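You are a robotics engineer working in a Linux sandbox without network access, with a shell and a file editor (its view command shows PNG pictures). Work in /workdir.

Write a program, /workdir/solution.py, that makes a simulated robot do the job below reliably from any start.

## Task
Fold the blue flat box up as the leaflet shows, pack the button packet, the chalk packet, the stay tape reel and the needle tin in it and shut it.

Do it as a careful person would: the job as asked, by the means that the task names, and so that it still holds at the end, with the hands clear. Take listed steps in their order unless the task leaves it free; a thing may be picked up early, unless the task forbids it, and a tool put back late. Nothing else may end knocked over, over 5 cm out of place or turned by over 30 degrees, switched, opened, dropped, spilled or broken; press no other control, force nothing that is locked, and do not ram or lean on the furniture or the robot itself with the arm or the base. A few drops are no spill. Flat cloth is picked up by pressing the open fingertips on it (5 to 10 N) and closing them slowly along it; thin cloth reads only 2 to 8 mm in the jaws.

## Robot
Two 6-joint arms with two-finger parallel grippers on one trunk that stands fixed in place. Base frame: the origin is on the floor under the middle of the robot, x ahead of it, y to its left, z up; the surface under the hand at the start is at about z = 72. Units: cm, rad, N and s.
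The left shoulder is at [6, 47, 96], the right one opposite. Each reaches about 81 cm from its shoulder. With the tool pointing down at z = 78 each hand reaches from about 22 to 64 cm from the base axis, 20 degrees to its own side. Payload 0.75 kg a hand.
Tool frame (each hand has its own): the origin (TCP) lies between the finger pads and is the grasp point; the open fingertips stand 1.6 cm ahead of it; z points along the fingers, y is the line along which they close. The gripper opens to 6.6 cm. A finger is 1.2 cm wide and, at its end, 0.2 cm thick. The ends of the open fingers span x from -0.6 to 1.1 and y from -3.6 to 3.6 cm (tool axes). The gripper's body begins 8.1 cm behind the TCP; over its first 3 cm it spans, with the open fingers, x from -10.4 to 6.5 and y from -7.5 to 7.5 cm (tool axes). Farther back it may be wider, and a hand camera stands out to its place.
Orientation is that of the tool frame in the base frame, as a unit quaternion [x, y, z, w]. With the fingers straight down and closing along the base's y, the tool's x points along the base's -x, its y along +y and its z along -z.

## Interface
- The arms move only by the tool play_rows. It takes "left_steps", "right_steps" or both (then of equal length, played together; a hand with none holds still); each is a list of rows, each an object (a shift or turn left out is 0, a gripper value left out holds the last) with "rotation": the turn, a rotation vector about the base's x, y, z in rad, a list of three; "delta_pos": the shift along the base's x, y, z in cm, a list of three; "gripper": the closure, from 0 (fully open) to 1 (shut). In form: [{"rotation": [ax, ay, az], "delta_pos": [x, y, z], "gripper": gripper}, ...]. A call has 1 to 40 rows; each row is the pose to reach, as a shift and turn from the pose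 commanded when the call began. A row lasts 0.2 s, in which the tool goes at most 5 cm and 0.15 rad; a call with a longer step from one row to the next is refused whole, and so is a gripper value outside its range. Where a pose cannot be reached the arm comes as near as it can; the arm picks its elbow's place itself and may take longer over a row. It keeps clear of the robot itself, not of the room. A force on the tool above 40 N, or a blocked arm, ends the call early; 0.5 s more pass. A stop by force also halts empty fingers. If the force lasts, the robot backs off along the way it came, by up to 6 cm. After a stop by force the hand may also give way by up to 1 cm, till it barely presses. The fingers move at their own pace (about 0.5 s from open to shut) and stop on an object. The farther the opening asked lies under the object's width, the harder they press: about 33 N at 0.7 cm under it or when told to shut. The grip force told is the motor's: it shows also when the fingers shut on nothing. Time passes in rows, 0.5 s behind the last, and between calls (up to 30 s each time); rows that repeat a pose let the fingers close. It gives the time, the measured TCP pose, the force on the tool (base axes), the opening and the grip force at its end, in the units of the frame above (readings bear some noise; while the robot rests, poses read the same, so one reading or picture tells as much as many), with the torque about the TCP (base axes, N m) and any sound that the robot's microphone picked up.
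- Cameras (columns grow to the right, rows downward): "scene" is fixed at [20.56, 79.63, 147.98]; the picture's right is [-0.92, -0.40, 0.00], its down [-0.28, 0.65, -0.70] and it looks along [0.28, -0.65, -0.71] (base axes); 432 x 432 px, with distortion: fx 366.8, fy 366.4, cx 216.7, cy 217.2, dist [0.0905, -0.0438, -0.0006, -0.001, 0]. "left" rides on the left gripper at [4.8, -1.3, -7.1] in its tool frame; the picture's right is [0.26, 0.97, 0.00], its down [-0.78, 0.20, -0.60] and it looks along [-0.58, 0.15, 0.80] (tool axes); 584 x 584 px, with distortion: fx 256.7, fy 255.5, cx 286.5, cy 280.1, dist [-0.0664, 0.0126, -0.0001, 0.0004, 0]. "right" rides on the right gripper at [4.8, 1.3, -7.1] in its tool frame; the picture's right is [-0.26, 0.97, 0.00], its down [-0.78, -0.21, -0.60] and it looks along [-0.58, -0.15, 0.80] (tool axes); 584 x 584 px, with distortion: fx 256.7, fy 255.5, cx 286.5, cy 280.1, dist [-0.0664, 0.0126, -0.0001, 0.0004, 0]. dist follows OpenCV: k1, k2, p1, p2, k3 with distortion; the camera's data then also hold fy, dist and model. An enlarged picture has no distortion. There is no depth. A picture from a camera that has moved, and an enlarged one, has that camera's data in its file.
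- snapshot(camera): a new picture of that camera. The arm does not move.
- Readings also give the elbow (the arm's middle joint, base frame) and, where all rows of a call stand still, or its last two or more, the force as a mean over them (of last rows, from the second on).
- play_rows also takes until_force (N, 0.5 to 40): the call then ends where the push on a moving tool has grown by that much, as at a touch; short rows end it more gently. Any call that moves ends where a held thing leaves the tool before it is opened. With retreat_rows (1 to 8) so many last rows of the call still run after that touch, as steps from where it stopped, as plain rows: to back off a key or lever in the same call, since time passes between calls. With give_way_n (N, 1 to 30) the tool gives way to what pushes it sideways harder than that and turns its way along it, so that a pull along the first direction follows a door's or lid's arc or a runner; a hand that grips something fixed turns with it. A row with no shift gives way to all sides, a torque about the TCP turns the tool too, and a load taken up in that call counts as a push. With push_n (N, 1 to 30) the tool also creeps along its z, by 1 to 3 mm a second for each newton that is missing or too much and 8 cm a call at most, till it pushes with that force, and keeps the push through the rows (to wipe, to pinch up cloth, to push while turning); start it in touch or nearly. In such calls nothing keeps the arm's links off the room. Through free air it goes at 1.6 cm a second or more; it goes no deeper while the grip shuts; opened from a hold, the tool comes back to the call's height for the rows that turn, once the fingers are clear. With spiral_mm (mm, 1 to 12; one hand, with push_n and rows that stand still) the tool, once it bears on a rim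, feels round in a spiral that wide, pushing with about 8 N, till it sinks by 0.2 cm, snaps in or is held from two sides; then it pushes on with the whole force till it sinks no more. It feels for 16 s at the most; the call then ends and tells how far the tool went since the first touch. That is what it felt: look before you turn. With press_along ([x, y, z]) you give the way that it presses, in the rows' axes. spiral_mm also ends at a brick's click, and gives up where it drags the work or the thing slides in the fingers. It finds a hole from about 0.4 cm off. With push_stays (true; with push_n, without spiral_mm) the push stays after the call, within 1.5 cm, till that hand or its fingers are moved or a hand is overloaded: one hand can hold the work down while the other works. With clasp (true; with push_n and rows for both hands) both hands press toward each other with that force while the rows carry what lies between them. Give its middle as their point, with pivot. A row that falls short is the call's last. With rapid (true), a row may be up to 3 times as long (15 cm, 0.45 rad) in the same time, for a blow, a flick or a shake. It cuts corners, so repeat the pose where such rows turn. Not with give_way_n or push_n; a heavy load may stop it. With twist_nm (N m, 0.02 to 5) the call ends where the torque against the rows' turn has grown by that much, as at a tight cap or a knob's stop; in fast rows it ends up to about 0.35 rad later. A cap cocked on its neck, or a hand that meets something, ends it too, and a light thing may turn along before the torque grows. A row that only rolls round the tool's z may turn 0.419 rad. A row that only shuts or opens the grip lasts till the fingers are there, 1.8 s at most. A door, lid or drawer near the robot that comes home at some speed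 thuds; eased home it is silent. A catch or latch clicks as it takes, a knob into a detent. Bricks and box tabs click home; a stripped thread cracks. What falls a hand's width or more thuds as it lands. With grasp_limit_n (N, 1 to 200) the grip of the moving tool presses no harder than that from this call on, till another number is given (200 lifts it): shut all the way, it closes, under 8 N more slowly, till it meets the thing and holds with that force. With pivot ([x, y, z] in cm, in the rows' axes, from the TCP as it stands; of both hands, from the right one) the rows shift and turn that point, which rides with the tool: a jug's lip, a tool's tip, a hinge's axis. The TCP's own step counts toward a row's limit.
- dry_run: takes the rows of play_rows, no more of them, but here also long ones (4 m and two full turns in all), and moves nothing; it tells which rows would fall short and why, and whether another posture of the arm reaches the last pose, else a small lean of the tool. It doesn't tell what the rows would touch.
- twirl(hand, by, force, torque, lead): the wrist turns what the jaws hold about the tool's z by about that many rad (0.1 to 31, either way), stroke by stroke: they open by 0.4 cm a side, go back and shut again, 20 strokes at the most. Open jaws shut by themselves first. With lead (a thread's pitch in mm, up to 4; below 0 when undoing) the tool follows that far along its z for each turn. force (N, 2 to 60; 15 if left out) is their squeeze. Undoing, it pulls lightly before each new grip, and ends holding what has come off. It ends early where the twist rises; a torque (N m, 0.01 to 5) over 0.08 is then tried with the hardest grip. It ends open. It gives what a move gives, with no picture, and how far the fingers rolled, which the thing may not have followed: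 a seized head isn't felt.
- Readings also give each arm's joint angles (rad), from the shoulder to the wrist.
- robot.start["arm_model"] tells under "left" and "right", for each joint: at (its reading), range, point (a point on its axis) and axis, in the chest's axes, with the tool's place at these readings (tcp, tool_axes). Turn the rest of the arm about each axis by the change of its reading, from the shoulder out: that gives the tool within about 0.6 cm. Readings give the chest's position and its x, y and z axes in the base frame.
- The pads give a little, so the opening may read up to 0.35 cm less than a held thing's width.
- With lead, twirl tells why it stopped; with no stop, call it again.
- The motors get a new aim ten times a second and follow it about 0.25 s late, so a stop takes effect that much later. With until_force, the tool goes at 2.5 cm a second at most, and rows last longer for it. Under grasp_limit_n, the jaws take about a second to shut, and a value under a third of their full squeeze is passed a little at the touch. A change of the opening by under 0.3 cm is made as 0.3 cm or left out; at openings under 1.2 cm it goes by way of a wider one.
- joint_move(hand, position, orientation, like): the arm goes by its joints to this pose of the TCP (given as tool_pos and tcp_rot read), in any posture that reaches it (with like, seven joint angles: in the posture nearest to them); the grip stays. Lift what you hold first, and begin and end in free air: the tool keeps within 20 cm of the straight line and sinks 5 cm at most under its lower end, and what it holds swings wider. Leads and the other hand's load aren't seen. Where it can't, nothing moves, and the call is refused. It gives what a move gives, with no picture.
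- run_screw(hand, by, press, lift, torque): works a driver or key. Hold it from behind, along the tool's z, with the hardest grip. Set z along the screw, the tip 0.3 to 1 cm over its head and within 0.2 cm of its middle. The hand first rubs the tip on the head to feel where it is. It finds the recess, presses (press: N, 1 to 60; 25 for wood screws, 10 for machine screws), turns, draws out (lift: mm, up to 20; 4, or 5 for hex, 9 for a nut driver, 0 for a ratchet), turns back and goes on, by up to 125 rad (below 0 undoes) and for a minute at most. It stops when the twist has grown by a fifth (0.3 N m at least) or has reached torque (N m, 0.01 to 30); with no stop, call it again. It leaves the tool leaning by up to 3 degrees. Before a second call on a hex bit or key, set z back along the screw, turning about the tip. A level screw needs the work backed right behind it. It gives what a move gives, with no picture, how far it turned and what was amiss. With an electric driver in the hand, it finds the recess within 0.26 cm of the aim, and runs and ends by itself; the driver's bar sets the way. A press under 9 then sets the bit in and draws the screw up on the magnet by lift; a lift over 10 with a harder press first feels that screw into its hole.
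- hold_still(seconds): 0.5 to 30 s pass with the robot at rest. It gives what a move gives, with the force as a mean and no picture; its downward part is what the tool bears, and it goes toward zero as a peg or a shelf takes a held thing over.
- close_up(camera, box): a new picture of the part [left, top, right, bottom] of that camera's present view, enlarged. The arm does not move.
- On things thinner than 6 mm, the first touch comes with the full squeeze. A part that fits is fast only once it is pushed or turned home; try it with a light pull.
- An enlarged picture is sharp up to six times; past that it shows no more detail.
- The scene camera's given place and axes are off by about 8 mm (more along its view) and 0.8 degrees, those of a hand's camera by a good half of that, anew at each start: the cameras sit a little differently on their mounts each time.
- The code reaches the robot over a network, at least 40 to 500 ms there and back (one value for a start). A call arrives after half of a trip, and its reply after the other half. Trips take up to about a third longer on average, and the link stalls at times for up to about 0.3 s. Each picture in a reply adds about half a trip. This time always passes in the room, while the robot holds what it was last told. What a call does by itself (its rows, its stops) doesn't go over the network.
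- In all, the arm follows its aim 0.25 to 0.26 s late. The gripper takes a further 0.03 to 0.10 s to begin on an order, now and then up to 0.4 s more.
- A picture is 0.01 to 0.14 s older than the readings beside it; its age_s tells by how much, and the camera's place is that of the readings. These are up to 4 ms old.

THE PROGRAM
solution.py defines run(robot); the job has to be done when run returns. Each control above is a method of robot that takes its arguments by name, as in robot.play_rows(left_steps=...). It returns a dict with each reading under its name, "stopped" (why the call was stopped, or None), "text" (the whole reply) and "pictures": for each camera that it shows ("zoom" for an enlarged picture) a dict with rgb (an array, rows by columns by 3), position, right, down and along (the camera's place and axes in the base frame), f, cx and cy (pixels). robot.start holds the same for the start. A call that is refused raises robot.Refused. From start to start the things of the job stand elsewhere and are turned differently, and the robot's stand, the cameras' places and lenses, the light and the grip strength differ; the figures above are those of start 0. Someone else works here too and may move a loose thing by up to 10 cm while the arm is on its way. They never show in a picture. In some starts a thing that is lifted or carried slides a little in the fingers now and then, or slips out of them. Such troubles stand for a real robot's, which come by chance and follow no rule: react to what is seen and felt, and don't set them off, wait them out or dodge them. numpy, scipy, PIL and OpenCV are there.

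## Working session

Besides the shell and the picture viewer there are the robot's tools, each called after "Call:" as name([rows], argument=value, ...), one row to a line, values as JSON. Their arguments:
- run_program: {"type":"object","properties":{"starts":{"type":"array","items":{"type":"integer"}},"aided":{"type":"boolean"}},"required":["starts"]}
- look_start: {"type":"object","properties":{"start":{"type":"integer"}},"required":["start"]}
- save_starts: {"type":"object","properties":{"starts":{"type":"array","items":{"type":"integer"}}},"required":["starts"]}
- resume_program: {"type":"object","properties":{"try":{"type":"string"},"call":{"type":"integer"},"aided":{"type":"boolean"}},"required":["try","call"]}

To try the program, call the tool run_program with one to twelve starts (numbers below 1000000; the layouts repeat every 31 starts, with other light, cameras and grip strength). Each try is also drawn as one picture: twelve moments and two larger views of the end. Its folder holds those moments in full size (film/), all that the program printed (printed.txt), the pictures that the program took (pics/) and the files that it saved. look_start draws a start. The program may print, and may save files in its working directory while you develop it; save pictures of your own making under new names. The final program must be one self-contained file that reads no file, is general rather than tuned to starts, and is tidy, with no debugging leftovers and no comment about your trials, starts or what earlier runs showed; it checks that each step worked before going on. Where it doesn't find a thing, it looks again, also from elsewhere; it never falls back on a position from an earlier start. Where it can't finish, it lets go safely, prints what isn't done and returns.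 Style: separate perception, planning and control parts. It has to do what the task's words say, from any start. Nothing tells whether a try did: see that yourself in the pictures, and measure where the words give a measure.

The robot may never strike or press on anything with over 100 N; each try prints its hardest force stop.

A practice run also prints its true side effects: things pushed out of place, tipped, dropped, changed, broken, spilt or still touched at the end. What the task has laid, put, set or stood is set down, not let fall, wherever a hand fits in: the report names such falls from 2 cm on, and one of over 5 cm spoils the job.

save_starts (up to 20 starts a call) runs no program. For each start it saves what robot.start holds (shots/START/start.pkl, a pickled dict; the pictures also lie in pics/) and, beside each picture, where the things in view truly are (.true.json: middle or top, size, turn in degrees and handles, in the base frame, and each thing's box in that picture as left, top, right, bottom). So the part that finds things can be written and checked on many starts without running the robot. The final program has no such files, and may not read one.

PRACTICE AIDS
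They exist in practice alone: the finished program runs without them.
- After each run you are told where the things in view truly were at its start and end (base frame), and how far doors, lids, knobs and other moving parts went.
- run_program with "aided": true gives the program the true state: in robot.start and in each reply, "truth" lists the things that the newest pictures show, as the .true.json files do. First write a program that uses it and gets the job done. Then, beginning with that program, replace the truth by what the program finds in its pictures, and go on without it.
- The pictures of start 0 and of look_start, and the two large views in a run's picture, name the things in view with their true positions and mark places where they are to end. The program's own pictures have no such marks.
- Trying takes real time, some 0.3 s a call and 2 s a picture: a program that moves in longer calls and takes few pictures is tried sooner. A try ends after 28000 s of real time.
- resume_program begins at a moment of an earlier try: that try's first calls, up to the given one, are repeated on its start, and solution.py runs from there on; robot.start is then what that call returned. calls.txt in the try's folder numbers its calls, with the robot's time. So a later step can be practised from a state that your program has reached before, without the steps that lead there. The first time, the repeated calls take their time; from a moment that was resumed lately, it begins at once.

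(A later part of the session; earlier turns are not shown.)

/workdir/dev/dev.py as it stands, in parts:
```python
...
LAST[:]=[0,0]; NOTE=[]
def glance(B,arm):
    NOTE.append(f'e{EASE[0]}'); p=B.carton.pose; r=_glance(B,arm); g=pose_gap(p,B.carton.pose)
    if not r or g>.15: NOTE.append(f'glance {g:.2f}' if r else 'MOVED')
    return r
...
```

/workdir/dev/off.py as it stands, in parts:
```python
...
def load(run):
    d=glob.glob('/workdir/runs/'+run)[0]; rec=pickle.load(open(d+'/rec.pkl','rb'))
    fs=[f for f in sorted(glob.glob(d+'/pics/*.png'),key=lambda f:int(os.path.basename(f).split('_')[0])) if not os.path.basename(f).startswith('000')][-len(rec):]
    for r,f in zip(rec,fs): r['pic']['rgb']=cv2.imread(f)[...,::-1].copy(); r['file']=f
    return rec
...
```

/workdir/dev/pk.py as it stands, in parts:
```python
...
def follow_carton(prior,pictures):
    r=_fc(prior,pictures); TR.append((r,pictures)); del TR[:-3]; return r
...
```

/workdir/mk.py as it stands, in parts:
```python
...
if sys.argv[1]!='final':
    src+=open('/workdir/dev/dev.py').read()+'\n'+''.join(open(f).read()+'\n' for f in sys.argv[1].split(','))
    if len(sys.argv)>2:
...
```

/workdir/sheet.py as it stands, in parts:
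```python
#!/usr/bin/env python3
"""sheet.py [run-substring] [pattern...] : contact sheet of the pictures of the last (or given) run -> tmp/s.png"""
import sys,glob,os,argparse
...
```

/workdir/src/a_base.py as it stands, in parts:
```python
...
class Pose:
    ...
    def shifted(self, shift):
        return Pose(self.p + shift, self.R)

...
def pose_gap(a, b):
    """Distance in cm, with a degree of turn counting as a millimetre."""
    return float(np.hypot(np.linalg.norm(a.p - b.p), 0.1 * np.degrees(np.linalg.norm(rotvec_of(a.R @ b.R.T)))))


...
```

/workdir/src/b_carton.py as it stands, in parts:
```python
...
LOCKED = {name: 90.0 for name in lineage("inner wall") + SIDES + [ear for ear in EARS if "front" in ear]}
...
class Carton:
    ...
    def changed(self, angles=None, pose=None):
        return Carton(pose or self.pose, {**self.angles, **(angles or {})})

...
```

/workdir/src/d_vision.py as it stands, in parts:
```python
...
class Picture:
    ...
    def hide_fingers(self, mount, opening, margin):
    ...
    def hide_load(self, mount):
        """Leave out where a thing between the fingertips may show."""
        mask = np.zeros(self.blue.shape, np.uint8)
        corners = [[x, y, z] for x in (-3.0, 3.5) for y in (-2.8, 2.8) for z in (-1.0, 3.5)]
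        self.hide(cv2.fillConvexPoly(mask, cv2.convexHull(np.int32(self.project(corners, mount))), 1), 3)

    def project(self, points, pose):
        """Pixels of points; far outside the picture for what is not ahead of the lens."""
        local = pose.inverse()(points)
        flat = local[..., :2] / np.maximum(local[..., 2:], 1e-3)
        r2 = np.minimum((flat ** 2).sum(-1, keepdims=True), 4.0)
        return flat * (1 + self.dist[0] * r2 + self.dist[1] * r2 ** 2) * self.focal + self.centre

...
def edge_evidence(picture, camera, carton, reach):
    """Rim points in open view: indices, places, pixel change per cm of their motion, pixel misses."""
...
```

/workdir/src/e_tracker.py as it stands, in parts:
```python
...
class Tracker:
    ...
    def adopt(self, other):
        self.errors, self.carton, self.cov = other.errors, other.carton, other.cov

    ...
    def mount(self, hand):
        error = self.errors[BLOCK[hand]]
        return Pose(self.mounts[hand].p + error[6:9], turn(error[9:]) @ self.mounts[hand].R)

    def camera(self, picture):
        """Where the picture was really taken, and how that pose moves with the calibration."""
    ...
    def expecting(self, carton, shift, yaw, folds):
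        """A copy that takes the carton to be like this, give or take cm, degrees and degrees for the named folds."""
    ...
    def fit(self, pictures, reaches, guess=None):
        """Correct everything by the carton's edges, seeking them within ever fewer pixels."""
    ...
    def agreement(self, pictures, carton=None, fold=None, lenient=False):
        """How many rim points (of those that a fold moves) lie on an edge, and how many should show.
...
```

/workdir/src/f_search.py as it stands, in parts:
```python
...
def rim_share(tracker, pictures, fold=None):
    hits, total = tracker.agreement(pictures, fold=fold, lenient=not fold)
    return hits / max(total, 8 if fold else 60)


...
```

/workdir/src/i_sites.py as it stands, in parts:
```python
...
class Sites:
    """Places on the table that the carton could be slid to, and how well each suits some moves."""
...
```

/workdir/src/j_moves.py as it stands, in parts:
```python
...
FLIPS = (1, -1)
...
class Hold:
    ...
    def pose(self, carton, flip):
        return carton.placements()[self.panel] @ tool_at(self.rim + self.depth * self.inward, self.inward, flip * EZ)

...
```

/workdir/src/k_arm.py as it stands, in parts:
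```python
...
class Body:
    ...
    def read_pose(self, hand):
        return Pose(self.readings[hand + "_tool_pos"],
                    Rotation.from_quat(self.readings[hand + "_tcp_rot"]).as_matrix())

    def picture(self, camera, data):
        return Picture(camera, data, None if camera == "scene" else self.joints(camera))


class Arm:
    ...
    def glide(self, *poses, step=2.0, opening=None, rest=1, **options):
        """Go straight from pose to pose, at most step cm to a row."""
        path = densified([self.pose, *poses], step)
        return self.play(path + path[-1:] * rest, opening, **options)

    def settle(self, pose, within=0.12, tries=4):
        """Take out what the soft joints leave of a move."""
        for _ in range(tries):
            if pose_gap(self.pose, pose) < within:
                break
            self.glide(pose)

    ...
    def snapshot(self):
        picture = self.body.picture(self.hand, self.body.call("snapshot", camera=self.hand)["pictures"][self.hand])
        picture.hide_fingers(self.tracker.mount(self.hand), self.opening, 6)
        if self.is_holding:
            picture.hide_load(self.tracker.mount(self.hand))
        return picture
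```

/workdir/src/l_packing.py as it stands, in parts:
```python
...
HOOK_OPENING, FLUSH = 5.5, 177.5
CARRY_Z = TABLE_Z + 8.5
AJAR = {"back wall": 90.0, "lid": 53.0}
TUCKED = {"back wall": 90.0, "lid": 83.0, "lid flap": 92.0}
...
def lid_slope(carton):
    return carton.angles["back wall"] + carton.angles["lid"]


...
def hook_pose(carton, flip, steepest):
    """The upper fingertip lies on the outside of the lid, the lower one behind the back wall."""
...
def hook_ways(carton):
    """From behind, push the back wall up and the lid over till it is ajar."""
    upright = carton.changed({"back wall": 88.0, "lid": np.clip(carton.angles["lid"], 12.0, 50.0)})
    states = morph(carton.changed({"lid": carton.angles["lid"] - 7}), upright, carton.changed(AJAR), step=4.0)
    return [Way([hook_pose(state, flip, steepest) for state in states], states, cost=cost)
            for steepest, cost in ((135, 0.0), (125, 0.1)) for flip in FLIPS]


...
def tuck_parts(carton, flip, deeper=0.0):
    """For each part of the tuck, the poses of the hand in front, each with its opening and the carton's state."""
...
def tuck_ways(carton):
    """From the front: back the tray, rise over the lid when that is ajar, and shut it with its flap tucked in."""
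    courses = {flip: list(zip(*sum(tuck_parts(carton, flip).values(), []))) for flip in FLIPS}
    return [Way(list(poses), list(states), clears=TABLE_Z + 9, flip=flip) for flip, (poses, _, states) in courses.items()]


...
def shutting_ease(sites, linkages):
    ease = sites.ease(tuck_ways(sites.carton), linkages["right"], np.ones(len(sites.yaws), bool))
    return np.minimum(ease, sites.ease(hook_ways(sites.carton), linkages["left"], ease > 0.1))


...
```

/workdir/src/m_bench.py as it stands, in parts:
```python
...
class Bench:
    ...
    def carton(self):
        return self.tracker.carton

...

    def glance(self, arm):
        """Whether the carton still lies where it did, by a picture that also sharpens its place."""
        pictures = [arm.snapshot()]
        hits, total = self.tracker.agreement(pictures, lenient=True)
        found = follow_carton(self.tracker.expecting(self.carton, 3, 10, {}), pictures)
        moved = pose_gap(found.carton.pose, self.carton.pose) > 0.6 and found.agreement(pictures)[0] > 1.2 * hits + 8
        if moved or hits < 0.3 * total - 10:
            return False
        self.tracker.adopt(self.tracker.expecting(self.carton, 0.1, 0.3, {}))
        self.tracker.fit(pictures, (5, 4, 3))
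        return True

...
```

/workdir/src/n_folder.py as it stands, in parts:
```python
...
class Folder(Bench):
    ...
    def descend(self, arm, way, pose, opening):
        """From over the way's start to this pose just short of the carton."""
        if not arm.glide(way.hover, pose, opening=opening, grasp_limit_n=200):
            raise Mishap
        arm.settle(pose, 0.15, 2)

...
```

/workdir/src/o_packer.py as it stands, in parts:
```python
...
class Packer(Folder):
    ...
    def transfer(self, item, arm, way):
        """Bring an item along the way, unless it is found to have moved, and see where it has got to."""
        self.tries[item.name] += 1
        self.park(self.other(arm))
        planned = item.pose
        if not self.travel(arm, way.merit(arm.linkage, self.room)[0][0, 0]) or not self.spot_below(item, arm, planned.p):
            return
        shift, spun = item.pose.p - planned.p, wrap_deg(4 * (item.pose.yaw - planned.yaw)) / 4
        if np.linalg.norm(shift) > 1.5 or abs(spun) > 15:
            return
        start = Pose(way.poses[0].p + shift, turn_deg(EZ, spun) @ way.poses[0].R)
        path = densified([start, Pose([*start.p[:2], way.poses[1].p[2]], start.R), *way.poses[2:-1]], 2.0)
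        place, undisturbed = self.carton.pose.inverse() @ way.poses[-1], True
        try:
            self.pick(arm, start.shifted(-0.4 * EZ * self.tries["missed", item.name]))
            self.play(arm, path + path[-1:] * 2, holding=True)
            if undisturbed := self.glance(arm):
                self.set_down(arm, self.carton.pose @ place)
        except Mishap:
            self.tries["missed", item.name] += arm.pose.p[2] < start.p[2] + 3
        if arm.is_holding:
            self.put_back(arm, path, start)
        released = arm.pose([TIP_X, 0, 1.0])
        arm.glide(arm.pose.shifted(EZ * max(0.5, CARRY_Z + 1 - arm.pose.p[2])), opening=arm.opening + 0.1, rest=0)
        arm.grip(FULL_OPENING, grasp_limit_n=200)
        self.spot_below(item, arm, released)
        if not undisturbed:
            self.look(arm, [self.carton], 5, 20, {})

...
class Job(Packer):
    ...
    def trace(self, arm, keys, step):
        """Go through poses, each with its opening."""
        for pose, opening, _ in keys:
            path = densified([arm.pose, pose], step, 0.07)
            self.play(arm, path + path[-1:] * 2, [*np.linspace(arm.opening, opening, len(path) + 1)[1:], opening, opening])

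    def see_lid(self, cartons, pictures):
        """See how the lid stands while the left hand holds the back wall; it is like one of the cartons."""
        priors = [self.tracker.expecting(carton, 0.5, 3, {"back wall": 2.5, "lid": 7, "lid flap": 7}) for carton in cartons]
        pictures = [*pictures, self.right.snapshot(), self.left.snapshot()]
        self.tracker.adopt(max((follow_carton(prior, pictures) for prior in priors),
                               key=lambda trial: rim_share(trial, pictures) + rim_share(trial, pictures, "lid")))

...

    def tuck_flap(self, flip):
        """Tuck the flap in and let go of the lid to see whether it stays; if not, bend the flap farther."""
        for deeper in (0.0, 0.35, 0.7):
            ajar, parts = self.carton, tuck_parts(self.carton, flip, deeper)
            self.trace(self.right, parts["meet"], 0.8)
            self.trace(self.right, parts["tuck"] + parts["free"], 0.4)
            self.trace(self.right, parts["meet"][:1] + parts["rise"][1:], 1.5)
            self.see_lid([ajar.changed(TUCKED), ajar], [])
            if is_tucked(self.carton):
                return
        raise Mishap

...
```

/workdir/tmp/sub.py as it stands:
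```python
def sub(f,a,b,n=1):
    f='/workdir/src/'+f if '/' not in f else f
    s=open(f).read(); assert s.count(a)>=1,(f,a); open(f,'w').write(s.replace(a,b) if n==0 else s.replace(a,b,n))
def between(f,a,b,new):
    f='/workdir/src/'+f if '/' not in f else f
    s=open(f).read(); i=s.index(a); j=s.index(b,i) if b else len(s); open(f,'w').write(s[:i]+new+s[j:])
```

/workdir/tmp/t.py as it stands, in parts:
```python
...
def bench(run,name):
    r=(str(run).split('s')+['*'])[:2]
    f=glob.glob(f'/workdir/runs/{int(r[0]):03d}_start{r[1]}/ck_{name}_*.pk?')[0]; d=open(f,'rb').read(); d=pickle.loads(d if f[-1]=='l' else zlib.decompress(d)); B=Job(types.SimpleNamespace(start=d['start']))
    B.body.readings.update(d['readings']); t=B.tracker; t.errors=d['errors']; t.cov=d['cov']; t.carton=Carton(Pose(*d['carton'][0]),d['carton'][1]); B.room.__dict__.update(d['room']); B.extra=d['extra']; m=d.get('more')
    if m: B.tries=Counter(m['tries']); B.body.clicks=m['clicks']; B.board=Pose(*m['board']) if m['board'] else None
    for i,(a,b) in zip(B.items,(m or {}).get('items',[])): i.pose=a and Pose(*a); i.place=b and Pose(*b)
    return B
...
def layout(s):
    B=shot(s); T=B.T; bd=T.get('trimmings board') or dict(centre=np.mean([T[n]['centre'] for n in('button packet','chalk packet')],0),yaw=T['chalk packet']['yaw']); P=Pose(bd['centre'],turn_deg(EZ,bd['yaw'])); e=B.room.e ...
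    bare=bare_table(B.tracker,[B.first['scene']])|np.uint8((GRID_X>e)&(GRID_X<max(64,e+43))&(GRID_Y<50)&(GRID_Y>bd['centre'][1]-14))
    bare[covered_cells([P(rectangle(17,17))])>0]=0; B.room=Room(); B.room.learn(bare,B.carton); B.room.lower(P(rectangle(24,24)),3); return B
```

```bash
cd /workdir && cat src/f_search.py | sed -n '/^def follow_carton/,$p'; cat src/h_reach.py; ls runs/070_start62/pics | sed -n '1,400p' | awk 'NR%20==0' | tr '\n' ' '; cat tmp/t.py; cat tmp/p2.py
```

```text
def follow_carton(prior, pictures):
    """A copy of the tracker that is brought up to date with new pictures."""
    loose = [name for name in FOLDS if prior.doubt(name) > 4]
    rough, tracker = copy.copy(prior), copy.copy(prior)
    rough.fit(pictures, (10, 7, 5, 3), Silhouettes(prior, pictures).climb(prior.carton, loose))
    guess = rough.carton
    for name in loose:
        guess = scan_fold(prior, pictures, guess, name, min(3 * prior.doubt(name), 100))
    tracker.fit(pictures, (6, 5, 4, 3, 3), guess)
    return tracker


def is_convincing(tracker, pictures, folds):
    """Whether most of the rim lies on edges, also that of each of these folds."""
    shown = [name for name in folds if tracker.agreement(pictures, fold=name)[1] > 8]
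    return rim_share(tracker, pictures) > 0.62 and all(rim_share(tracker, pictures, name) > 0.3 for name in shown)


# ---------------------------------------------------------------- planning: what an arm can do, and where

PLATFORM_FRONT, PLATFORM_HEIGHT = 17.5, 12.0
TIGHTEST_ELBOW = 2.87
HAND_POINTS = np.array([[x, y, z] for x in (-3, 3) for y in (-7.5, 7.5) for z in (-8.1, -11)]
                       + [[-10.4, y, z] for y in (-2.3, 2.3) for z in (-8.1, -12)] + [[6.5, 0, -7]]
                       + [[x, y, -20] for x in (-4, 4) for y in (-4, 4)])


def stacked(poses):
    return np.array([pose.p for pose in poses]), np.array([pose.R for pose in poses])


def tool_at(tip, z, y):
    """The tool pose with the middle between the fingertips at this point."""
    R = axes_from(z, y)
    return Pose(tip - R @ [TIP_X, 0, TIP_Z], R)


def map_values(grid, points):
    cells = np.int32((points[..., :2] - GRID_ORIGIN) / CELL + 0.5)
    return grid[np.clip(cells[..., 1], 0, len(grid) - 1), np.clip(cells[..., 0], 0, grid.shape[1] - 1)]


class Room:
    """What the hands and the carton have to keep clear of."""

    UNKNOWN_HEIGHT = 10.0

    def __init__(self):
        self.edge, self.far = PLATFORM_FRONT, 62.0
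        self.free = np.zeros(GRID_X.shape, np.uint8)
        self.space = np.zeros(GRID_X.shape, np.float32)
        self.heights = np.zeros(GRID_X.shape, np.float32)

    def learn(self, bare, carton):
        """Take in the bare table: its near edge, the leaflet's foot, and where things may stand."""
        under = cv2.dilate(covered_cells(carton.corners().values()), disc(3))
        labels = cv2.connectedComponents(bare | under | self.free)[1]
        self.free = np.uint8(labels == np.median(labels[under > 0]))
        rows = (bare & self.free)[np.abs(GRID_Y[:, 0] - 20) < 35] > 0
        self.edge = float(np.percentile(GRID_X[0, rows[rows.any(1)].argmax(1)], 20))
        self.free[GRID_X < self.edge + 2] = 1
        blocked = (self.free == 0) & (GRID_X > 55) & (np.abs(GRID_Y - 25) < 15)
        self.far = float(GRID_X[blocked].min(initial=75.0))
        self.space = cv2.distanceTransform(self.free, cv2.DIST_L2, 5) * CELL
        self.heights = np.float32(self.space < 1.0) * self.UNKNOWN_HEIGHT

    def lower(self, outline, height):
        """Note that nothing within this outline stands higher."""
        cells = covered_cells([outline]) > 0
        self.heights[cells] = np.minimum(self.heights[cells], height)

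    def clearance(self, p, R):
        """For tool poses, the least room left round the hand's body, in cm."""
        points = p[..., None, :] + np.einsum("...ij,nj->...ni", R, HAND_POINTS)
        x, y, z = np.moveaxis(points - TABLE_Z * EZ, -1, 0)
        gaps = [z + 1.5 - map_values(self.heights, points), np.maximum(x - PLATFORM_FRONT, z - PLATFORM_HEIGHT),
                np.maximum(self.far - x + 0.25 * z, -15 - y)]
        return np.min(gaps, (0, -1))

    def berth(self, points):
        """For sets of the carton's points, the least room left round them, in cm."""
        return np.minimum(map_values(self.space, points), points[..., 0] - PLATFORM_FRONT).min(-1)


def path_merit(linkage, room, p, R):
    """For paths (second last axis of p): the joints along the better wrist posture, and an ease from 1 down.

    Below 0 the path is out of reach, runs into a joint's limit or the room, or spins the wrist too fast.
    """
    first = linkage.solve(p[..., 0, :], R[..., 0, :, :])[0]
    clear = room.clearance(p, R).min(-1) / 3.0
    options = []
    for start in (first, linkage.flipped(first)):
        q, spare = linkage.track(p, R, start)
        jerk = np.abs(np.diff(q, axis=-2, prepend=q[..., :1, :])).max((-1, -2))
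        terms = [clear, (spare.min(-1) - 1.0) / 7.0, (linkage.slack(q).min(-1) - 0.08) / 0.4, (0.75 - jerk) / 0.5,
                 (TIGHTEST_ELBOW - q[..., 2].max(-1)) / 0.25]
        options.append((q, np.minimum(np.min(terms, 0), 1.0) - 0.03 * np.abs(q[..., 3]).mean(-1)))
    (q0, ease0), (q1, ease1) = options
    return np.where((ease0 >= ease1)[..., None, None], q0, q1), np.maximum(ease0, ease1)


def view_poses(mount, target, distance, slopes):
    """Tool poses from which the hand camera has the target just above the fingertips."""
    sight_in_tool = unit(mount.R @ [0, -0.22, 1])
    poses = []
    for slope in slopes:
        for bearing in np.arange(0, 360, 45 if slope < 80 else 120):
            sight = -np.array([cosd(slope) * cosd(bearing), cosd(slope) * sind(bearing), sind(slope)])
            for roll in np.arange(0, 360, 45):
                R = axes_from(sight, [cosd(roll), sind(roll), 0]) @ axes_from(sight_in_tool, EY).T
                if R[2, 2] < -0.55:
                    poses.append(Pose(target - distance * sight - R @ mount.p, R))
    return poses


def reachable_views(linkage, room, poses, floor):
    """Those of the poses that are easy to reach and keep the fingers above this height, with their joints."""
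    p, R = stacked(poses)
    q, ease = path_merit(linkage, room, p[:, None], R[:, None])
    good = np.flatnonzero((ease > 0.3) & (p[:, 2] > floor) & (np.abs(q[:, 0, 3]) < 1.9))
    return [poses[i] for i in good], q[good, 0]


def calibration_postures(linkage, room, mount, target, start, count):
    """Postures that show the target and differ from each other as much as may be, in a handy order."""
    _, options = reachable_views(linkage, room, view_poses(mount, target, 28, (50, 70)), TABLE_Z + 12)
    options = options[np.abs(options[:, 5]) < 2.4]
    chosen, weights = [start], np.array([2, 2, 2, 1, 2, 0.7])
    for _ in range(min(count, len(options))):
        gaps = np.min([np.linalg.norm((options - q) * weights, axis=1) for q in chosen], 0)
        chosen.append(options[gaps.argmax()])
    return sorted(chosen[1:], key=lambda q: q[3] + 0.3 * q[5])


def telling_view(tracker, room, hand, template, start, folds, taken):
    """The posture from which the hand camera tells most about these folds and the carton's place."""
    carton, mount = tracker.carton, tracker.mount(hand)
    corners = carton.corners()
    target = np.mean([corners[name].mean(0) for name in ["floor", *folds]], 0)
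    poses, options = reachable_views(tracker.linkages[hand], room, view_poses(mount, target, 27, (52, 68)),
                                     ceiling(carton))
    if not poses:
        return None
    nearby = np.argsort(np.abs(options - start).sum(1))[:32]
    placed, merits = carton.placements(), []
    for index in nearby:
        camera = poses[index] @ mount
        chosen, points, _, _ = visible_rim(carton, camera.p)
        pixels = template.project(points, camera)
        seen = template.in_view(pixels, 10) & (sample(template.fingers, pixels[None], 1.0)[0] < 0.1)
        merit = np.log(seen.sum() + 5.0) - 0.12 * np.abs(options[index] - start).sum()
        for name in folds:
            swing = np.cross(placed[name].R @ PANELS[name].axis, points - placed[name](PANELS[name].hinge))
            motion = np.linalg.norm(template.project(points + 0.02 * swing, camera) - pixels, axis=1)
            merit += 0.5 * np.log((motion ** 2)[seen & RIM_MOVED_BY[chosen, FOLDS.index(name)]].sum() + 1) / len(folds)
        merits.append(merit - sum(3 * np.exp(-np.linalg.norm(camera.p - eye) / 12) for eye in taken))
    return options[nearby[np.argmax(merits)]]
016_left.png 091_left.png 1044_right.png 1087_left.png 1138_left.png 127_left.png 212_left.png 282_left.png 355_left.png 453_left.png 528_left.png 596_left.png 681_left.png 746_zoom.png 781_right.png 836_right.png 891_zoom.png 929_zoom.png 970_zoom.png import zlib,pickle,glob,sys,types,json,time
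exec(''.join(open(f).read() for f in sorted(glob.glob('/workdir/src/*.py'))))
np.set_printoptions(precision=2,suppress=True,linewidth=190)
def bench(run,name):
    r=(str(run).split('s')+['*'])[:2]
    f=glob.glob(f'/workdir/runs/{int(r[0]):03d}_start{r[1]}/ck_{name}_*.pk?')[0]; d=open(f,'rb').read(); d=pickle.loads(d if f[-1]=='l' else zlib.decompress(d)); B=Job(types.SimpleNamespace(start=d['start']))
    B.body.readings.update(d['readings']); t=B.tracker; t.errors=d['errors']; t.cov=d['cov']; t.carton=Carton(Pose(*d['carton'][0]),d['carton'][1]); B.room.__dict__.update(d['room']); B.extra=d['extra']; m=d.get('more')
    if m: B.tries=Counter(m['tries']); B.body.clicks=m['clicks']; B.board=Pose(*m['board']) if m['board'] else None
    for i,(a,b) in zip(B.items,(m or {}).get('items',[])): i.pose=a and Pose(*a); i.place=b and Pose(*b)
    return B
def shot(s):
    st=pickle.load(open(f'/workdir/shots/{s}/start.pkl','rb')); B=Job(types.SimpleNamespace(start=st)); T={}
    for f in glob.glob(f'/workdir/shots/{s}/pics/*.true.json'):
        d=json.load(open(f)); d=d if isinstance(d,list) else d.get('things',d)
        for t in d: T[t['name']]=t
    b=T['blue flat box']; B.tracker.carton=Carton.on_table(*b['centre'][:2],b['yaw']); B.T=T
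    B.room.learn(bare_table(B.tracker,[B.first['scene']]),B.carton); return B
def survey_pics(run):
    r=(str(run).split('s')+['*'])[:2]
    return [Picture(c,d,j) for c,j,d in pickle.load(open(glob.glob(f'/workdir/runs/{int(r[0]):03d}_start{r[1]}/pics.pkl')[0],'rb'))]
def truth(s):
    T={}
    for f in glob.glob(f'/workdir/shots/{s}/pics/*.true.json'):
        d=json.load(open(f)); d=d if isinstance(d,list) else d.get('things',d)
        for t in d: T[t['name']]=t
    return T
def topview(a): return np.ascontiguousarray(a[::-1,::-1].swapaxes(0,1)[::1,:])
def layout(s):
    B=shot(s); T=B.T; bd=T.get('trimmings board') or dict(centre=np.mean([T[n]['centre'] for n in('button packet','chalk packet')],0),yaw=T['chalk packet']['yaw']); P=Pose(bd['centre'],turn_deg(EZ,bd['yaw'])); e=B.room.edge
    bare=bare_table(B.tracker,[B.first['scene']])|np.uint8((GRID_X>e)&(GRID_X<max(64,e+43))&(GRID_Y<50)&(GRID_Y>bd['centre'][1]-14))
    bare[covered_cells([P(rectangle(17,17))])>0]=0; B.room=Room(); B.room.learn(bare,B.carton); B.room.lower(P(rectangle(24,24)),3); return B
exec(open('/workdir/tmp/t.py').read())
ang={**LOCKED,'left back ear':90,'right back ear':90,'back wall':40,'lid flap':65,'left lid wing':84,'right lid wing':84}
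for s in map(int,sys.argv[1:]):
    B=layout(s); t0=time.time(); B.tracker.carton=B.carton.changed(ang); L=B.tracker.linkages; o=[]
    for it in B.items: it.pose=Pose([*B.T[it.name]['centre'][:2],72.8],turn_deg(EZ,B.T[it.name]['yaw'])) if it.name in B.T else None
    def perform(move): B.tracker.carton=B.carton.changed(pose=move.goal); o.append('>(%.0f,%.0f,%.0f)'%(*move.goal.p[:2],move.goal.yaw))
    def transfer(item,arm,way):
        item.pose=way.foot; o.append('TOP'*int(way.foot.p[2]>73)); item.place=B.carton.pose.inverse()@way.foot; o.append(f"{item.name[:2]}:{arm.hand[0]}{np.degrees(np.arccos(-way.poses[0].R[2,2])):.0f} e{way.merit(arm.linkage,B.room)[1][0]:.2f} z{way.poses[1].p[2]-72:.0f}")
    B.perform=perform; B.transfer=transfer; B.park=lambda a:0; B.search=lambda *a:0; B.overviews=lambda t:iter([]); B.spot=lambda *a:1
    B.calibrate=lambda a:(B.tries.update(['calibrate']),o.append('cal'))
    try: B.pack(); o.append('|'); B.shutting_site()
    except Trouble as t: o.append(str(t))
    print(s,' '.join(o),f'{time.time()-t0:.0f}s',flush=True)
```

```bash
cd /workdir && ls runs/070_start62/pics | awk -F_ '$1>808 && $1<836' | tr '\n' ' '; cat runs/070_start62/pics/$(ls runs/070_start62/pics | grep json | awk -F_ '$1>808 && $1<836' | head -1); sed -n '/^class Picture/,/^def /p' src/d_vision.py; sed -n '808,830p' runs/070_start62/calls.txt | cut -c1-60
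```

```text
816_right.json 816_right.png 825_right.json 825_right.png 828_right.json 828_right.png {"position": [38.51, 2.22, 88.26], "right": [0.8639, -0.5007, -0.0565], "down": [-0.4317, -0.7932, 0.4296], "along": [-0.2598, -0.3467, -0.9012], "f": 256.7, "cx": 286.5, "cy": 280.1, "fy": 255.5, "dist": [-0.0664, 0.0126, -0.0001, 0.0004, 0], "model": "radial", "age_s": 0.021}class Picture:
    """A camera picture with its lens, and maps of what is card and what is robot."""

    def __init__(self, camera, data, joints=None):
        self.camera, self.joints, self.rgb = camera, joints, data["rgb"]
        self.pose = Pose(data["position"], axes_from(data["along"], data["down"]))
        self.focal = np.array([data["f"], data.get("fy", data["f"])])
        self.centre = np.array([data["cx"], data["cy"]])
        self.dist = np.array(data.get("dist", np.zeros(5)), float)
        self.size = np.array(self.rgb.shape[1::-1])
        self.smooth = cv2.GaussianBlur(np.float32(self.rgb), (0, 0), 0.8)
        red, green, blue = cv2.split(self.smooth)
        self.blue = blue - (red + green) / 2
        self.card = np.float32((blue > 1.04 * green + 1) & (blue + 6 > np.interp(blue, [170, 235], [1.4, 1.15]) * (red + 6)))
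        self.edgeless = cv2.erode(np.maximum(self.card, self.smooth.max(-1) < 28), disc(3))
        self.chroma = self.smooth.max(-1) - self.smooth.min(-1)
        self.hidden = self.fingers = np.zeros_like(self.blue)
        grey = np.uint8((self.smooth.max(-1) < 115) & (self.chroma < 0.14 * self.smooth.max(-1) + 6))
        self.hide(cv2.morphologyEx(grey, cv2.MORPH_OPEN, disc(5)), 3)

    def hide(self, mask, margin):
        self.hidden = np.maximum(self.hidden, cv2.dilate(mask, disc(margin)))

    def hide_fingers(self, mount, opening, margin):
        mask = np.zeros(self.blue.shape, np.uint8)
        for side in (-1, 1):
            corners = finger_corners(opening, side)
            edges = np.linspace(corners[:-4], corners[4:], 6).reshape(-1, 3)
            edges = edges[mount.inverse()(edges)[:, 2] > 1.0]
            outline = np.vstack([self.project(edges, mount), [self.centre + [400 * side, 400]]])
            cv2.fillConvexPoly(mask, cv2.convexHull(np.int32(outline)), 1)
        self.fingers = np.float32(mask)
        self.hide(mask, margin)

    def hide_load(self, mount):
        """Leave out where a thing between the fingertips may show."""
        mask = np.zeros(self.blue.shape, np.uint8)
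        corners = [[x, y, z] for x in (-3.0, 3.5) for y in (-2.8, 2.8) for z in (-1.0, 3.5)]
        self.hide(cv2.fillConvexPoly(mask, cv2.convexHull(np.int32(self.project(corners, mount))), 1), 3)

    def project(self, points, pose):
        """Pixels of points; far outside the picture for what is not ahead of the lens."""
        local = pose.inverse()(points)
        flat = local[..., :2] / np.maximum(local[..., 2:], 1e-3)
        r2 = np.minimum((flat ** 2).sum(-1, keepdims=True), 4.0)
        return flat * (1 + self.dist[0] * r2 + self.dist[1] * r2 ** 2) * self.focal + self.centre

    def slopes(self, points, pose):
        """Pixel change per cm of the points' motion."""
        pixels = self.project(points, pose)
        return np.stack([self.project(points + 0.01 * e, pose) - pixels for e in np.eye(3)], -1) * 100

    def rays(self, pixels, pose):
        bent = (np.asarray(pixels, float) - self.centre) / self.focal
        flat = bent
        for _ in range(8):
            r2 = (flat ** 2).sum(-1, keepdims=True)
            flat = bent / (1 + self.dist[0] * r2 + self.dist[1] * r2 ** 2)
        return np.concatenate([flat, np.ones_like(r2)], -1) @ pose.R.T

    def in_view(self, pixels, margin=0):
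        return ((pixels >= margin) & (pixels < self.size - 1 - margin)).all(-1)


def design_rim(spacing=0.45):
808 1510.3 s hold_still
809 1512.8 s joint_move
810 1515.2 s joint_move
811 1515.3 s snapshot
812 1517.6 s play_rows
813 1518.5 s play_rows
814 1519.5 s play_rows
815 1521.1 s play_rows
816 1522.5 s play_rows
817 1523.5 s play_rows
818 1526.3 s play_rows
819 1531.0 s play_rows
820 1531.1 s snapshot
821 1535.5 s play_rows
822 1537.3 s play_rows
823 1538.3 s play_rows
824 1540.1 s play_rows
825 1541.9 s play_rows
826 1543.2 s play_rows
827 1544.0 s play_rows
828 1544.1 s snapshot
829 1544.7 s close_up
830 1544.8 s close_up
```

```bash
cd /workdir && cat > tmp/g.py <<'E'
exec(open('/workdir/tmp/t.py').read())
C=pickle.load(open('runs/070_start62/calls.pkl','rb')); B=bench('70s62','t35')
print(len(C),[ (i,C[i][0]) for i in range(770,800) if C[i][0]=='snapshot'])
d=json.load(open('runs/070_start62/pics/825_right.json')); d['rgb']=cv2.imread('runs/070_start62/pics/825_right.png')[...,::-1].copy()
best=None
for c,a,r in C:
    B.body.readings.update(r)
    if c=='snapshot' and a['camera']=='right':
        g=np.linalg.norm(B.body.read_pose('right')(B.tracker.mounts['right'].p)-d['position'])
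        if best is None or g<best[0]: best=(g,dict(B.body.readings))
B.body.readings=best[1]; print(best[0])
p=B.body.picture('right',d); p.hide_fingers(B.tracker.mount('right'),B.right.opening,6); p.hide_load(B.tracker.mount('right'))
print(B.tracker.agreement([p],lenient=True)); f=follow_carton(B.tracker.expecting(B.carton,3,10,{}),[p]); print(f.agreement([p]),pose_gap(f.carton.pose,B.carton.pose),f.carton.pose.p-B.carton.pose.p,f.carton.pose.yaw-B.carton.pose.yaw)
def draw(pic,cam,carton):
    im=pic.rgb.copy(); ch,pts,J,e=edge_evidence(pic,cam,carton,3)
    for uv,m in zip(pic.project(pts,cam),e): cv2.circle(im,tuple(int(v) for v in uv*16),24,(255,255,0) if abs(m)<2.5 else (255,0,0),-1,cv2.LINE_AA,4)
    return im
cv2.imwrite('tmp/s.png',np.hstack([draw(p,t.camera(p)[0],t.carton) for t in(B.tracker,f)])[...,::-1])
E
python3 tmp/g.py
```

```text
1106 [(774, 'snapshot'), (783, 'snapshot'), (788, 'snapshot'), (796, 'snapshot')]
0.21094433065071294
(np.int64(48), np.int64(58))
(np.int64(61), np.int64(103)) 0.05415224057289578 [-0.01 -0.01 -0.  ] 0.5170766899647905
```

View /workdir/tmp/s.png

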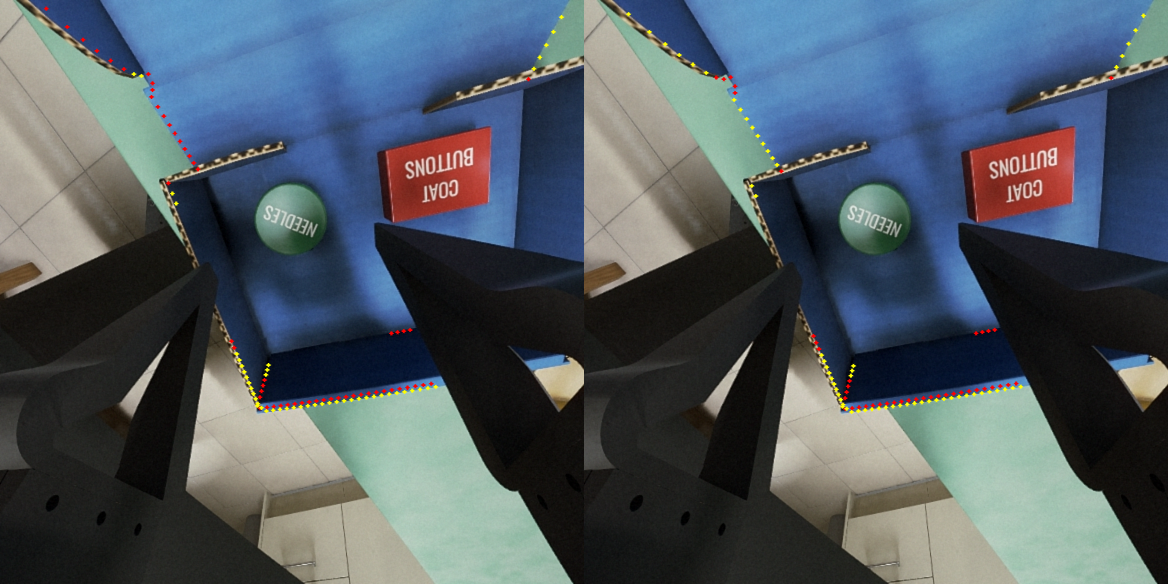

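```bash
cd /workdir && sed -i 's/825_right/816_right/g' tmp/g.py && python3 tmp/g.py
```

```text
1106 [(774, 'snapshot'), (783, 'snapshot'), (788, 'snapshot'), (796, 'snapshot')]
0.2371654495323422
(np.int64(45), np.int64(51))
(np.int64(51), np.int64(84)) 0.17619836408901357 [ 0.16  0.03 -0.  ] 0.6307966244940388
```

View /workdir/tmp/s.png

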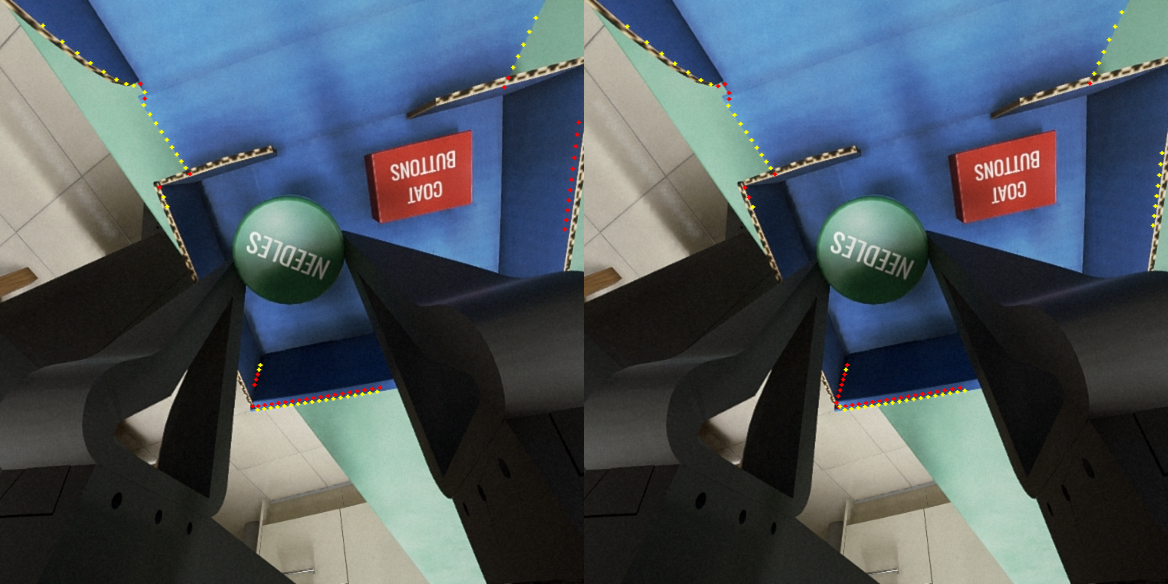

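```bash
cd /workdir && cat > tmp/g.py <<'E'
exec(open('/workdir/tmp/t.py').read())
C=pickle.load(open('runs/070_start62/calls.pkl','rb')); B=bench('70s62','t35'); S=[]
for i,(c,a,r) in enumerate(C):
    B.body.readings.update(r)
    if c=='snapshot' and a['camera']=='right' and B.right.is_holding: S.append((i,dict(B.body.readings)))
def draw(pic,cam,carton):
    im=pic.rgb.copy(); ch,pts,J,e=edge_evidence(pic,cam,carton,3)
    for uv,m in zip(pic.project(pts,cam),e): cv2.circle(im,tuple(int(v) for v in uv*16),24,(255,255,0) if abs(m)<2.5 else (255,0,0),-1,cv2.LINE_AA,4)
    return im
F=sorted(glob.glob('runs/070_start62/pics/*right.json')); P=np.array([json.load(open(f))['position'] for f in F])
for i,R in S:
    B.body.readings=R; g=np.linalg.norm(B.body.read_pose('right')(B.tracker.mounts['right'].p)-P,axis=1); f=F[g.argmin()]
    d=json.load(open(f)); d['rgb']=cv2.imread(f[:-4]+'png')[...,::-1].copy()
    p=B.body.picture('right',d); p.hide_fingers(B.tracker.mount('right'),B.right.opening,6); p.hide_load(B.tracker.mount('right'))
    t=follow_carton(B.tracker.expecting(B.carton,3,10,{}),[p]); 
    n=B.tracker.expecting(B.carton,0.1,0.3,{}); n.fit([p],(8,6,4,3))
    print(i,f[-14:],g.min().round(2),*B.tracker.agreement([p],lenient=True),'found',*t.agreement([p]),round(pose_gap(t.carton.pose,B.carton.pose),2),'near',*n.agreement([p],lenient=True))
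    if 815<i<825: cv2.imwrite('tmp/s.png',np.hstack([draw(p,t.camera(p)[0],t.carton) for t in(B.tracker,t)])[...,::-1])
E
python3 tmp/g.py
```

```text
735 796_right.json 0.23 87 95 found 85 149 0.11 near 89 92
755 816_right.json 0.24 45 51 found 51 84 0.18 near 45 61
774 836_right.json 0.24 46 48 found 46 76 0.03 near 46 47
796 858_right.json 0.25 45 45 found 33 68 0.52 near 45 45
819 919_right.json 0.12 5 31 found 60 87 0.68 near 38 52
837 942_right.json 0.15 4 56 found 68 100 0.66 near 37 78
856 919_right.json 0.15 5 31 found 61 87 0.68 near 39 52
878 942_right.json 0.15 3 55 found 69 99 0.65 near 38 78
897 979_right.json 0.12 4 62 found 65 101 0.65 near 37 81
915 919_right.json 0.13 5 30 found 60 87 0.68 near 39 52
939 919_right.json 0.11 5 30 found 60 87 0.68 near 39 52
```

View /workdir/tmp/s.png

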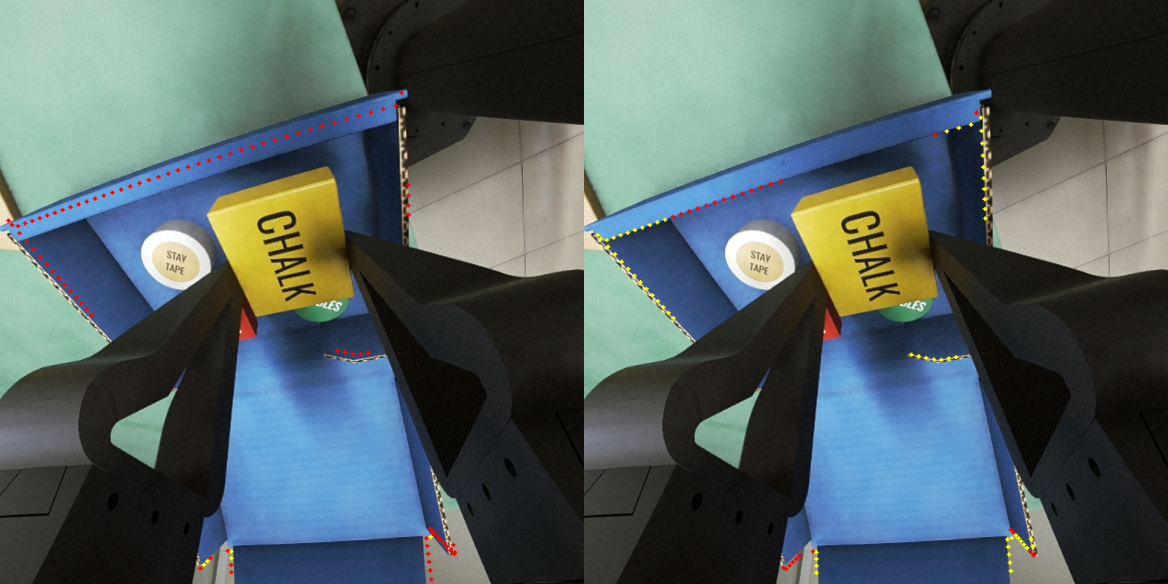

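```bash
cd /workdir && python3 - <<'E'
exec(open('tmp/sub.py').read())
between('src/m_bench.py','    def glance(self, arm):','        self.tracker.adopt(self.tracker.expecting(self.carton, 0.1','''    def glance(self, arm, within=0.6):
        """Whether the carton still lies where it did, within so many cm, by a picture that also sharpens its place."""
        pictures = [arm.snapshot()]
        hits, total = self.tracker.agreement(pictures, lenient=True)
        found = follow_carton(self.tracker.expecting(self.carton, 3, 10, {}), pictures)
        if pose_gap(found.carton.pose, self.carton.pose) < within:
            hits = max(hits, found.agreement(pictures)[0])
        if found.agreement(pictures)[0] > 1.2 * hits + 8 or hits < 0.3 * total - 10:
            return False
''')
sub('src/o_packer.py','self.glance(arm):','self.glance(arm, 1.5):')
sub('dev/dev.py','def glance(B,arm):','def glance(B,arm,*a):'); sub('dev/dev.py','r=_glance(B,arm)','r=_glance(B,arm,*a)')
between('src/o_packer.py','        self.tracker.adopt(max((follow_carton(prior, pictures) for prior in priors),\n                               key=lambda trial: rim_share(trial, pictures) + rim','    def tuck_flap','''        shares = {trial: (rim_share(trial, pictures), rim_share(trial, pictures, "lid"))
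                  for trial in (follow_carton(prior, pictures) for prior in priors)}
        best = max(shares, key=lambda trial: sum(shares[trial]))
        if min(shares[best]) < 0.6:
            raise Mishap
        self.tracker.adopt(best)

    def bring_lid_over(self, hook, flip):
        """The right hand backs the tray while the left one pushes the lid over, and then rises above the lid."""
        self.descend(self.right, tuck_ways(self.carton)[FLIPS.index(flip)], *tuck_parts(self.carton, flip)["back"][0][:2])
        self.descend(self.left, hook, hook.poses[0], HOOK_OPENING)
        path = hook.poses[1:]
        for _ in range(3):
            parts = tuck_parts(self.carton, flip)
            if not self.left.glide(*path, step=0.7, rest=3):
                raise Mishap
            for _ in range(2):
                self.right.settle(parts["back"][0][0], 0.2, 1)
                self.left.settle(path[-1], 0.15, 1)
            self.trace(self.right, parts["rise"][:1], 1.5)
            picture = self.right.snapshot()
            self.trace(self.right, parts["rise"][1:], 1.5)
            self.see_lid([self.carton.changed(AJAR)], [picture])
            if lid_slope(self.carton) > 138:
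                return
            reached, wanted = (hook_pose(state, hook.flip, hook.steepest) for state in (self.carton, self.carton.changed(AJAR)))
            path = [self.left.pose.shifted(np.clip(wanted.p - reached.p, -1.5, 1.5))]
            self.trace(self.right, parts["rise"][:1] + tuck_parts(self.carton, flip)["back"], 1.0)
        raise Mishap

''')
sub('src/l_packing.py','"lid": 53.0}','"lid": 56.0}')
sub('src/l_packing.py','states, cost=cost)\n            for steepest','states, cost=cost, flip=flip,\n                steepest=steepest) for steepest')
E
grep -n "steepest=steepest" -B2 -A2 src/l_packing.py; ls runs/070_start62/ck_c4*; python3 tmp/p2.py 6 8 10 12
```

```text
148-    states = morph(carton.changed({"lid": carton.angles["lid"] - 7}), upright, carton.changed(AJAR), step=4.0)
149-    return [Way([hook_pose(state, flip, steepest) for state in states], states, cost=cost, flip=flip,
150:                steepest=steepest) for steepest, cost in ((135, 0.0), (125, 0.1)) for flip in FLIPS]
151-
152-
runs/070_start62/ck_c42_956.pkz
runs/070_start62/ck_c43_998.pkz
runs/070_start62/ck_c44_1038.pkz
6 >(50,34,25)  ch:l28 e0.12 z8  st:l28 e0.31 z8  ne:l15 e0.59 z8  bu:l15 e0.73 z8 | no place was found for the box that both hands reach 19s
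8  bu:l28 e0.33 z8  ne:l28 e0.67 z8  st:l15 e0.71 z8  ch:l0 e0.62 z8 | no place was found for the box that both hands reach 6s
10  bu:l28 e0.64 z13  ne:l15 e0.65 z8  ch:l0 e0.90 z8  st:l0 e0.67 z8 | no place was found for the box that both hands reach 6s
12  bu:l15 e0.65 z8  ch:l15 e0.68 z8  ne:l0 e0.89 z8  st:l0 e0.65 z8 | >(50,0,-7) 7s
```

```bash
cd /workdir && cat > tmp/q.py <<'E'
exec(open('/workdir/tmp/t.py').read())
ang={**LOCKED,'left back ear':90,'right back ear':90,'back wall':40,'lid flap':65,'left lid wing':84,'right lid wing':84}
for s in map(int,sys.argv[1:]):
    B=layout(s); B.tracker.carton=B.carton.changed(ang); L=B.tracker.linkages; T=B.T; bd=T.get('trimmings board')
    S=Sites(B.carton,B.room,np.arange(-180,180,8)); e=shutting_ease(S,L); P=np.array([[*S.pose(i).p[:2],S.pose(i).yaw] for i in range(len(e))]); o=np.argsort(-e)[:3]
    print(s,'edge %.0f far %.0f'%(B.room.edge,B.room.far),'board',bd and (bd['centre'][:2],bd['yaw']),'n',(e>.1).sum(),[(*P[i].round(),e[i].round(2)) for i in o if e[i]>0].__repr__().replace('np.float64','').replace('(','').replace(')',''))
E
python3 tmp/q.py $(seq 0 19)
```

```text
0 edge 29 far 75 board ([53.9, -23.6], 144.0) n 199 [40.0, -2.0, 6.0, 0.95, 40.0, -2.0, -2.0, 0.94, 40.0, 0.0, -2.0, 0.94]
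1 edge 17 far 69 board None n 191 [35.0, 4.0, 10.0, 0.9, 36.0, 4.0, 2.0, 0.9, 34.0, 4.0, 2.0, 0.89]
2 edge 20 far 68 board ([37.1, -12.1], -166.0) n 67 [32.0, 8.0, 0.0, 0.72, 30.0, 8.0, 0.0, 0.7, 30.0, 10.0, 0.0, 0.67]
3 edge 21 far 64 board ([40.0, -8.7], -127.0) n 8 [30.0, 12.0, 3.0, 0.37, 30.0, 12.0, -5.0, 0.27, 32.0, 12.0, 3.0, 0.25]
4 edge 18 far 68 board ([32.2, -10.4], -75.0) n 41 [30.0, 10.0, 1.0, 0.55, 32.0, 10.0, 1.0, 0.52, 30.0, 12.0, 1.0, 0.4]
5 edge 24 far 68 board ([40.1, -23.7], -119.0) n 289 [39.0, 0.0, 11.0, 0.95, 36.0, 0.0, 3.0, 0.95, 36.0, 2.0, 3.0, 0.95]
6 edge 26 far 75 board ([44.6, -0.4], -64.0) n 0 []
7 edge 20 far 64 board ([35.6, -16.4], -164.0) n 144 [34.0, 6.0, 2.0, 0.84, 32.0, 6.0, 2.0, 0.83, 35.0, 4.0, 10.0, 0.77]
8 edge 18 far 64 board ([39.8, 0.6], 98.0) n 0 []
9 edge 24 far 75 board ([45.4, -5.5], 4.0) n 7 [30.0, 12.0, 0.0, 0.38, 32.0, 12.0, 0.0, 0.3, 29.0, 14.0, -8.0, 0.21]
10 edge 20 far 64 board ([36.9, 2.3], 104.0) n 0 []
11 edge 18 far 74 board None n 79 [30.0, 6.0, 2.0, 0.78, 30.0, 8.0, 2.0, 0.77, 32.0, 8.0, 2.0, 0.75]
12 edge 18 far 68 board ([30.3, 3.6], -101.0) n 1 [49.0, 0.0, -11.0, 0.18]
13 edge 20 far 66 board ([36.6, -11.8], 154.0) n 58 [30.0, 10.0, 1.0, 0.66, 32.0, 10.0, 1.0, 0.52, 34.0, 10.0, -7.0, 0.51]
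14 edge 17 far 64 board ([35.2, -4.3], -177.0) n 2 [28.0, 14.0, 1.0, 0.27, 30.0, 14.0, 1.0, 0.15]
15 edge 18 far 72 board ([37.4, -20.1], 172.0) n 251 [36.0, 2.0, 4.0, 0.95, 34.0, 2.0, 4.0, 0.95, 34.0, 4.0, 4.0, 0.94]
16 edge 19 far 70 board ([36.1, -21.6], 87.0) n 311 [35.0, 2.0, 8.0, 0.95, 35.0, 0.0, 8.0, 0.95, 37.0, 0.0, 8.0, 0.95]
17 edge 22 far 65 board ([45.1, -11.4], -93.0) n 59 [32.0, 8.0, 5.0, 0.69, 30.0, 8.0, 5.0, 0.58, 30.0, 10.0, 5.0, 0.58]
18 edge 26 far 70 board ([53.4, -10.5], 149.0) n 73 [34.0, 4.0, -0.0, 0.84, 34.0, 6.0, -0.0, 0.83, 34.0, 2.0, -0.0, 0.8]
19 edge 20 far 64 board None n 149 [34.0, 6.0, 1.0, 0.86, 32.0, 6.0, 1.0, 0.8, 33.0, 4.0, 9.0, 0.78]
```

```bash
cd /workdir && python3 - <<'E'
import cv2,glob,numpy as np
ims=[cv2.resize(cv2.imread(glob.glob(f'shots/{s}/pics/*scene.png')[0]),(480,480)) for s in (6,8,10)]
cv2.imwrite('tmp/s.png',np.hstack(ims))
E
```

```text
(no output)
```

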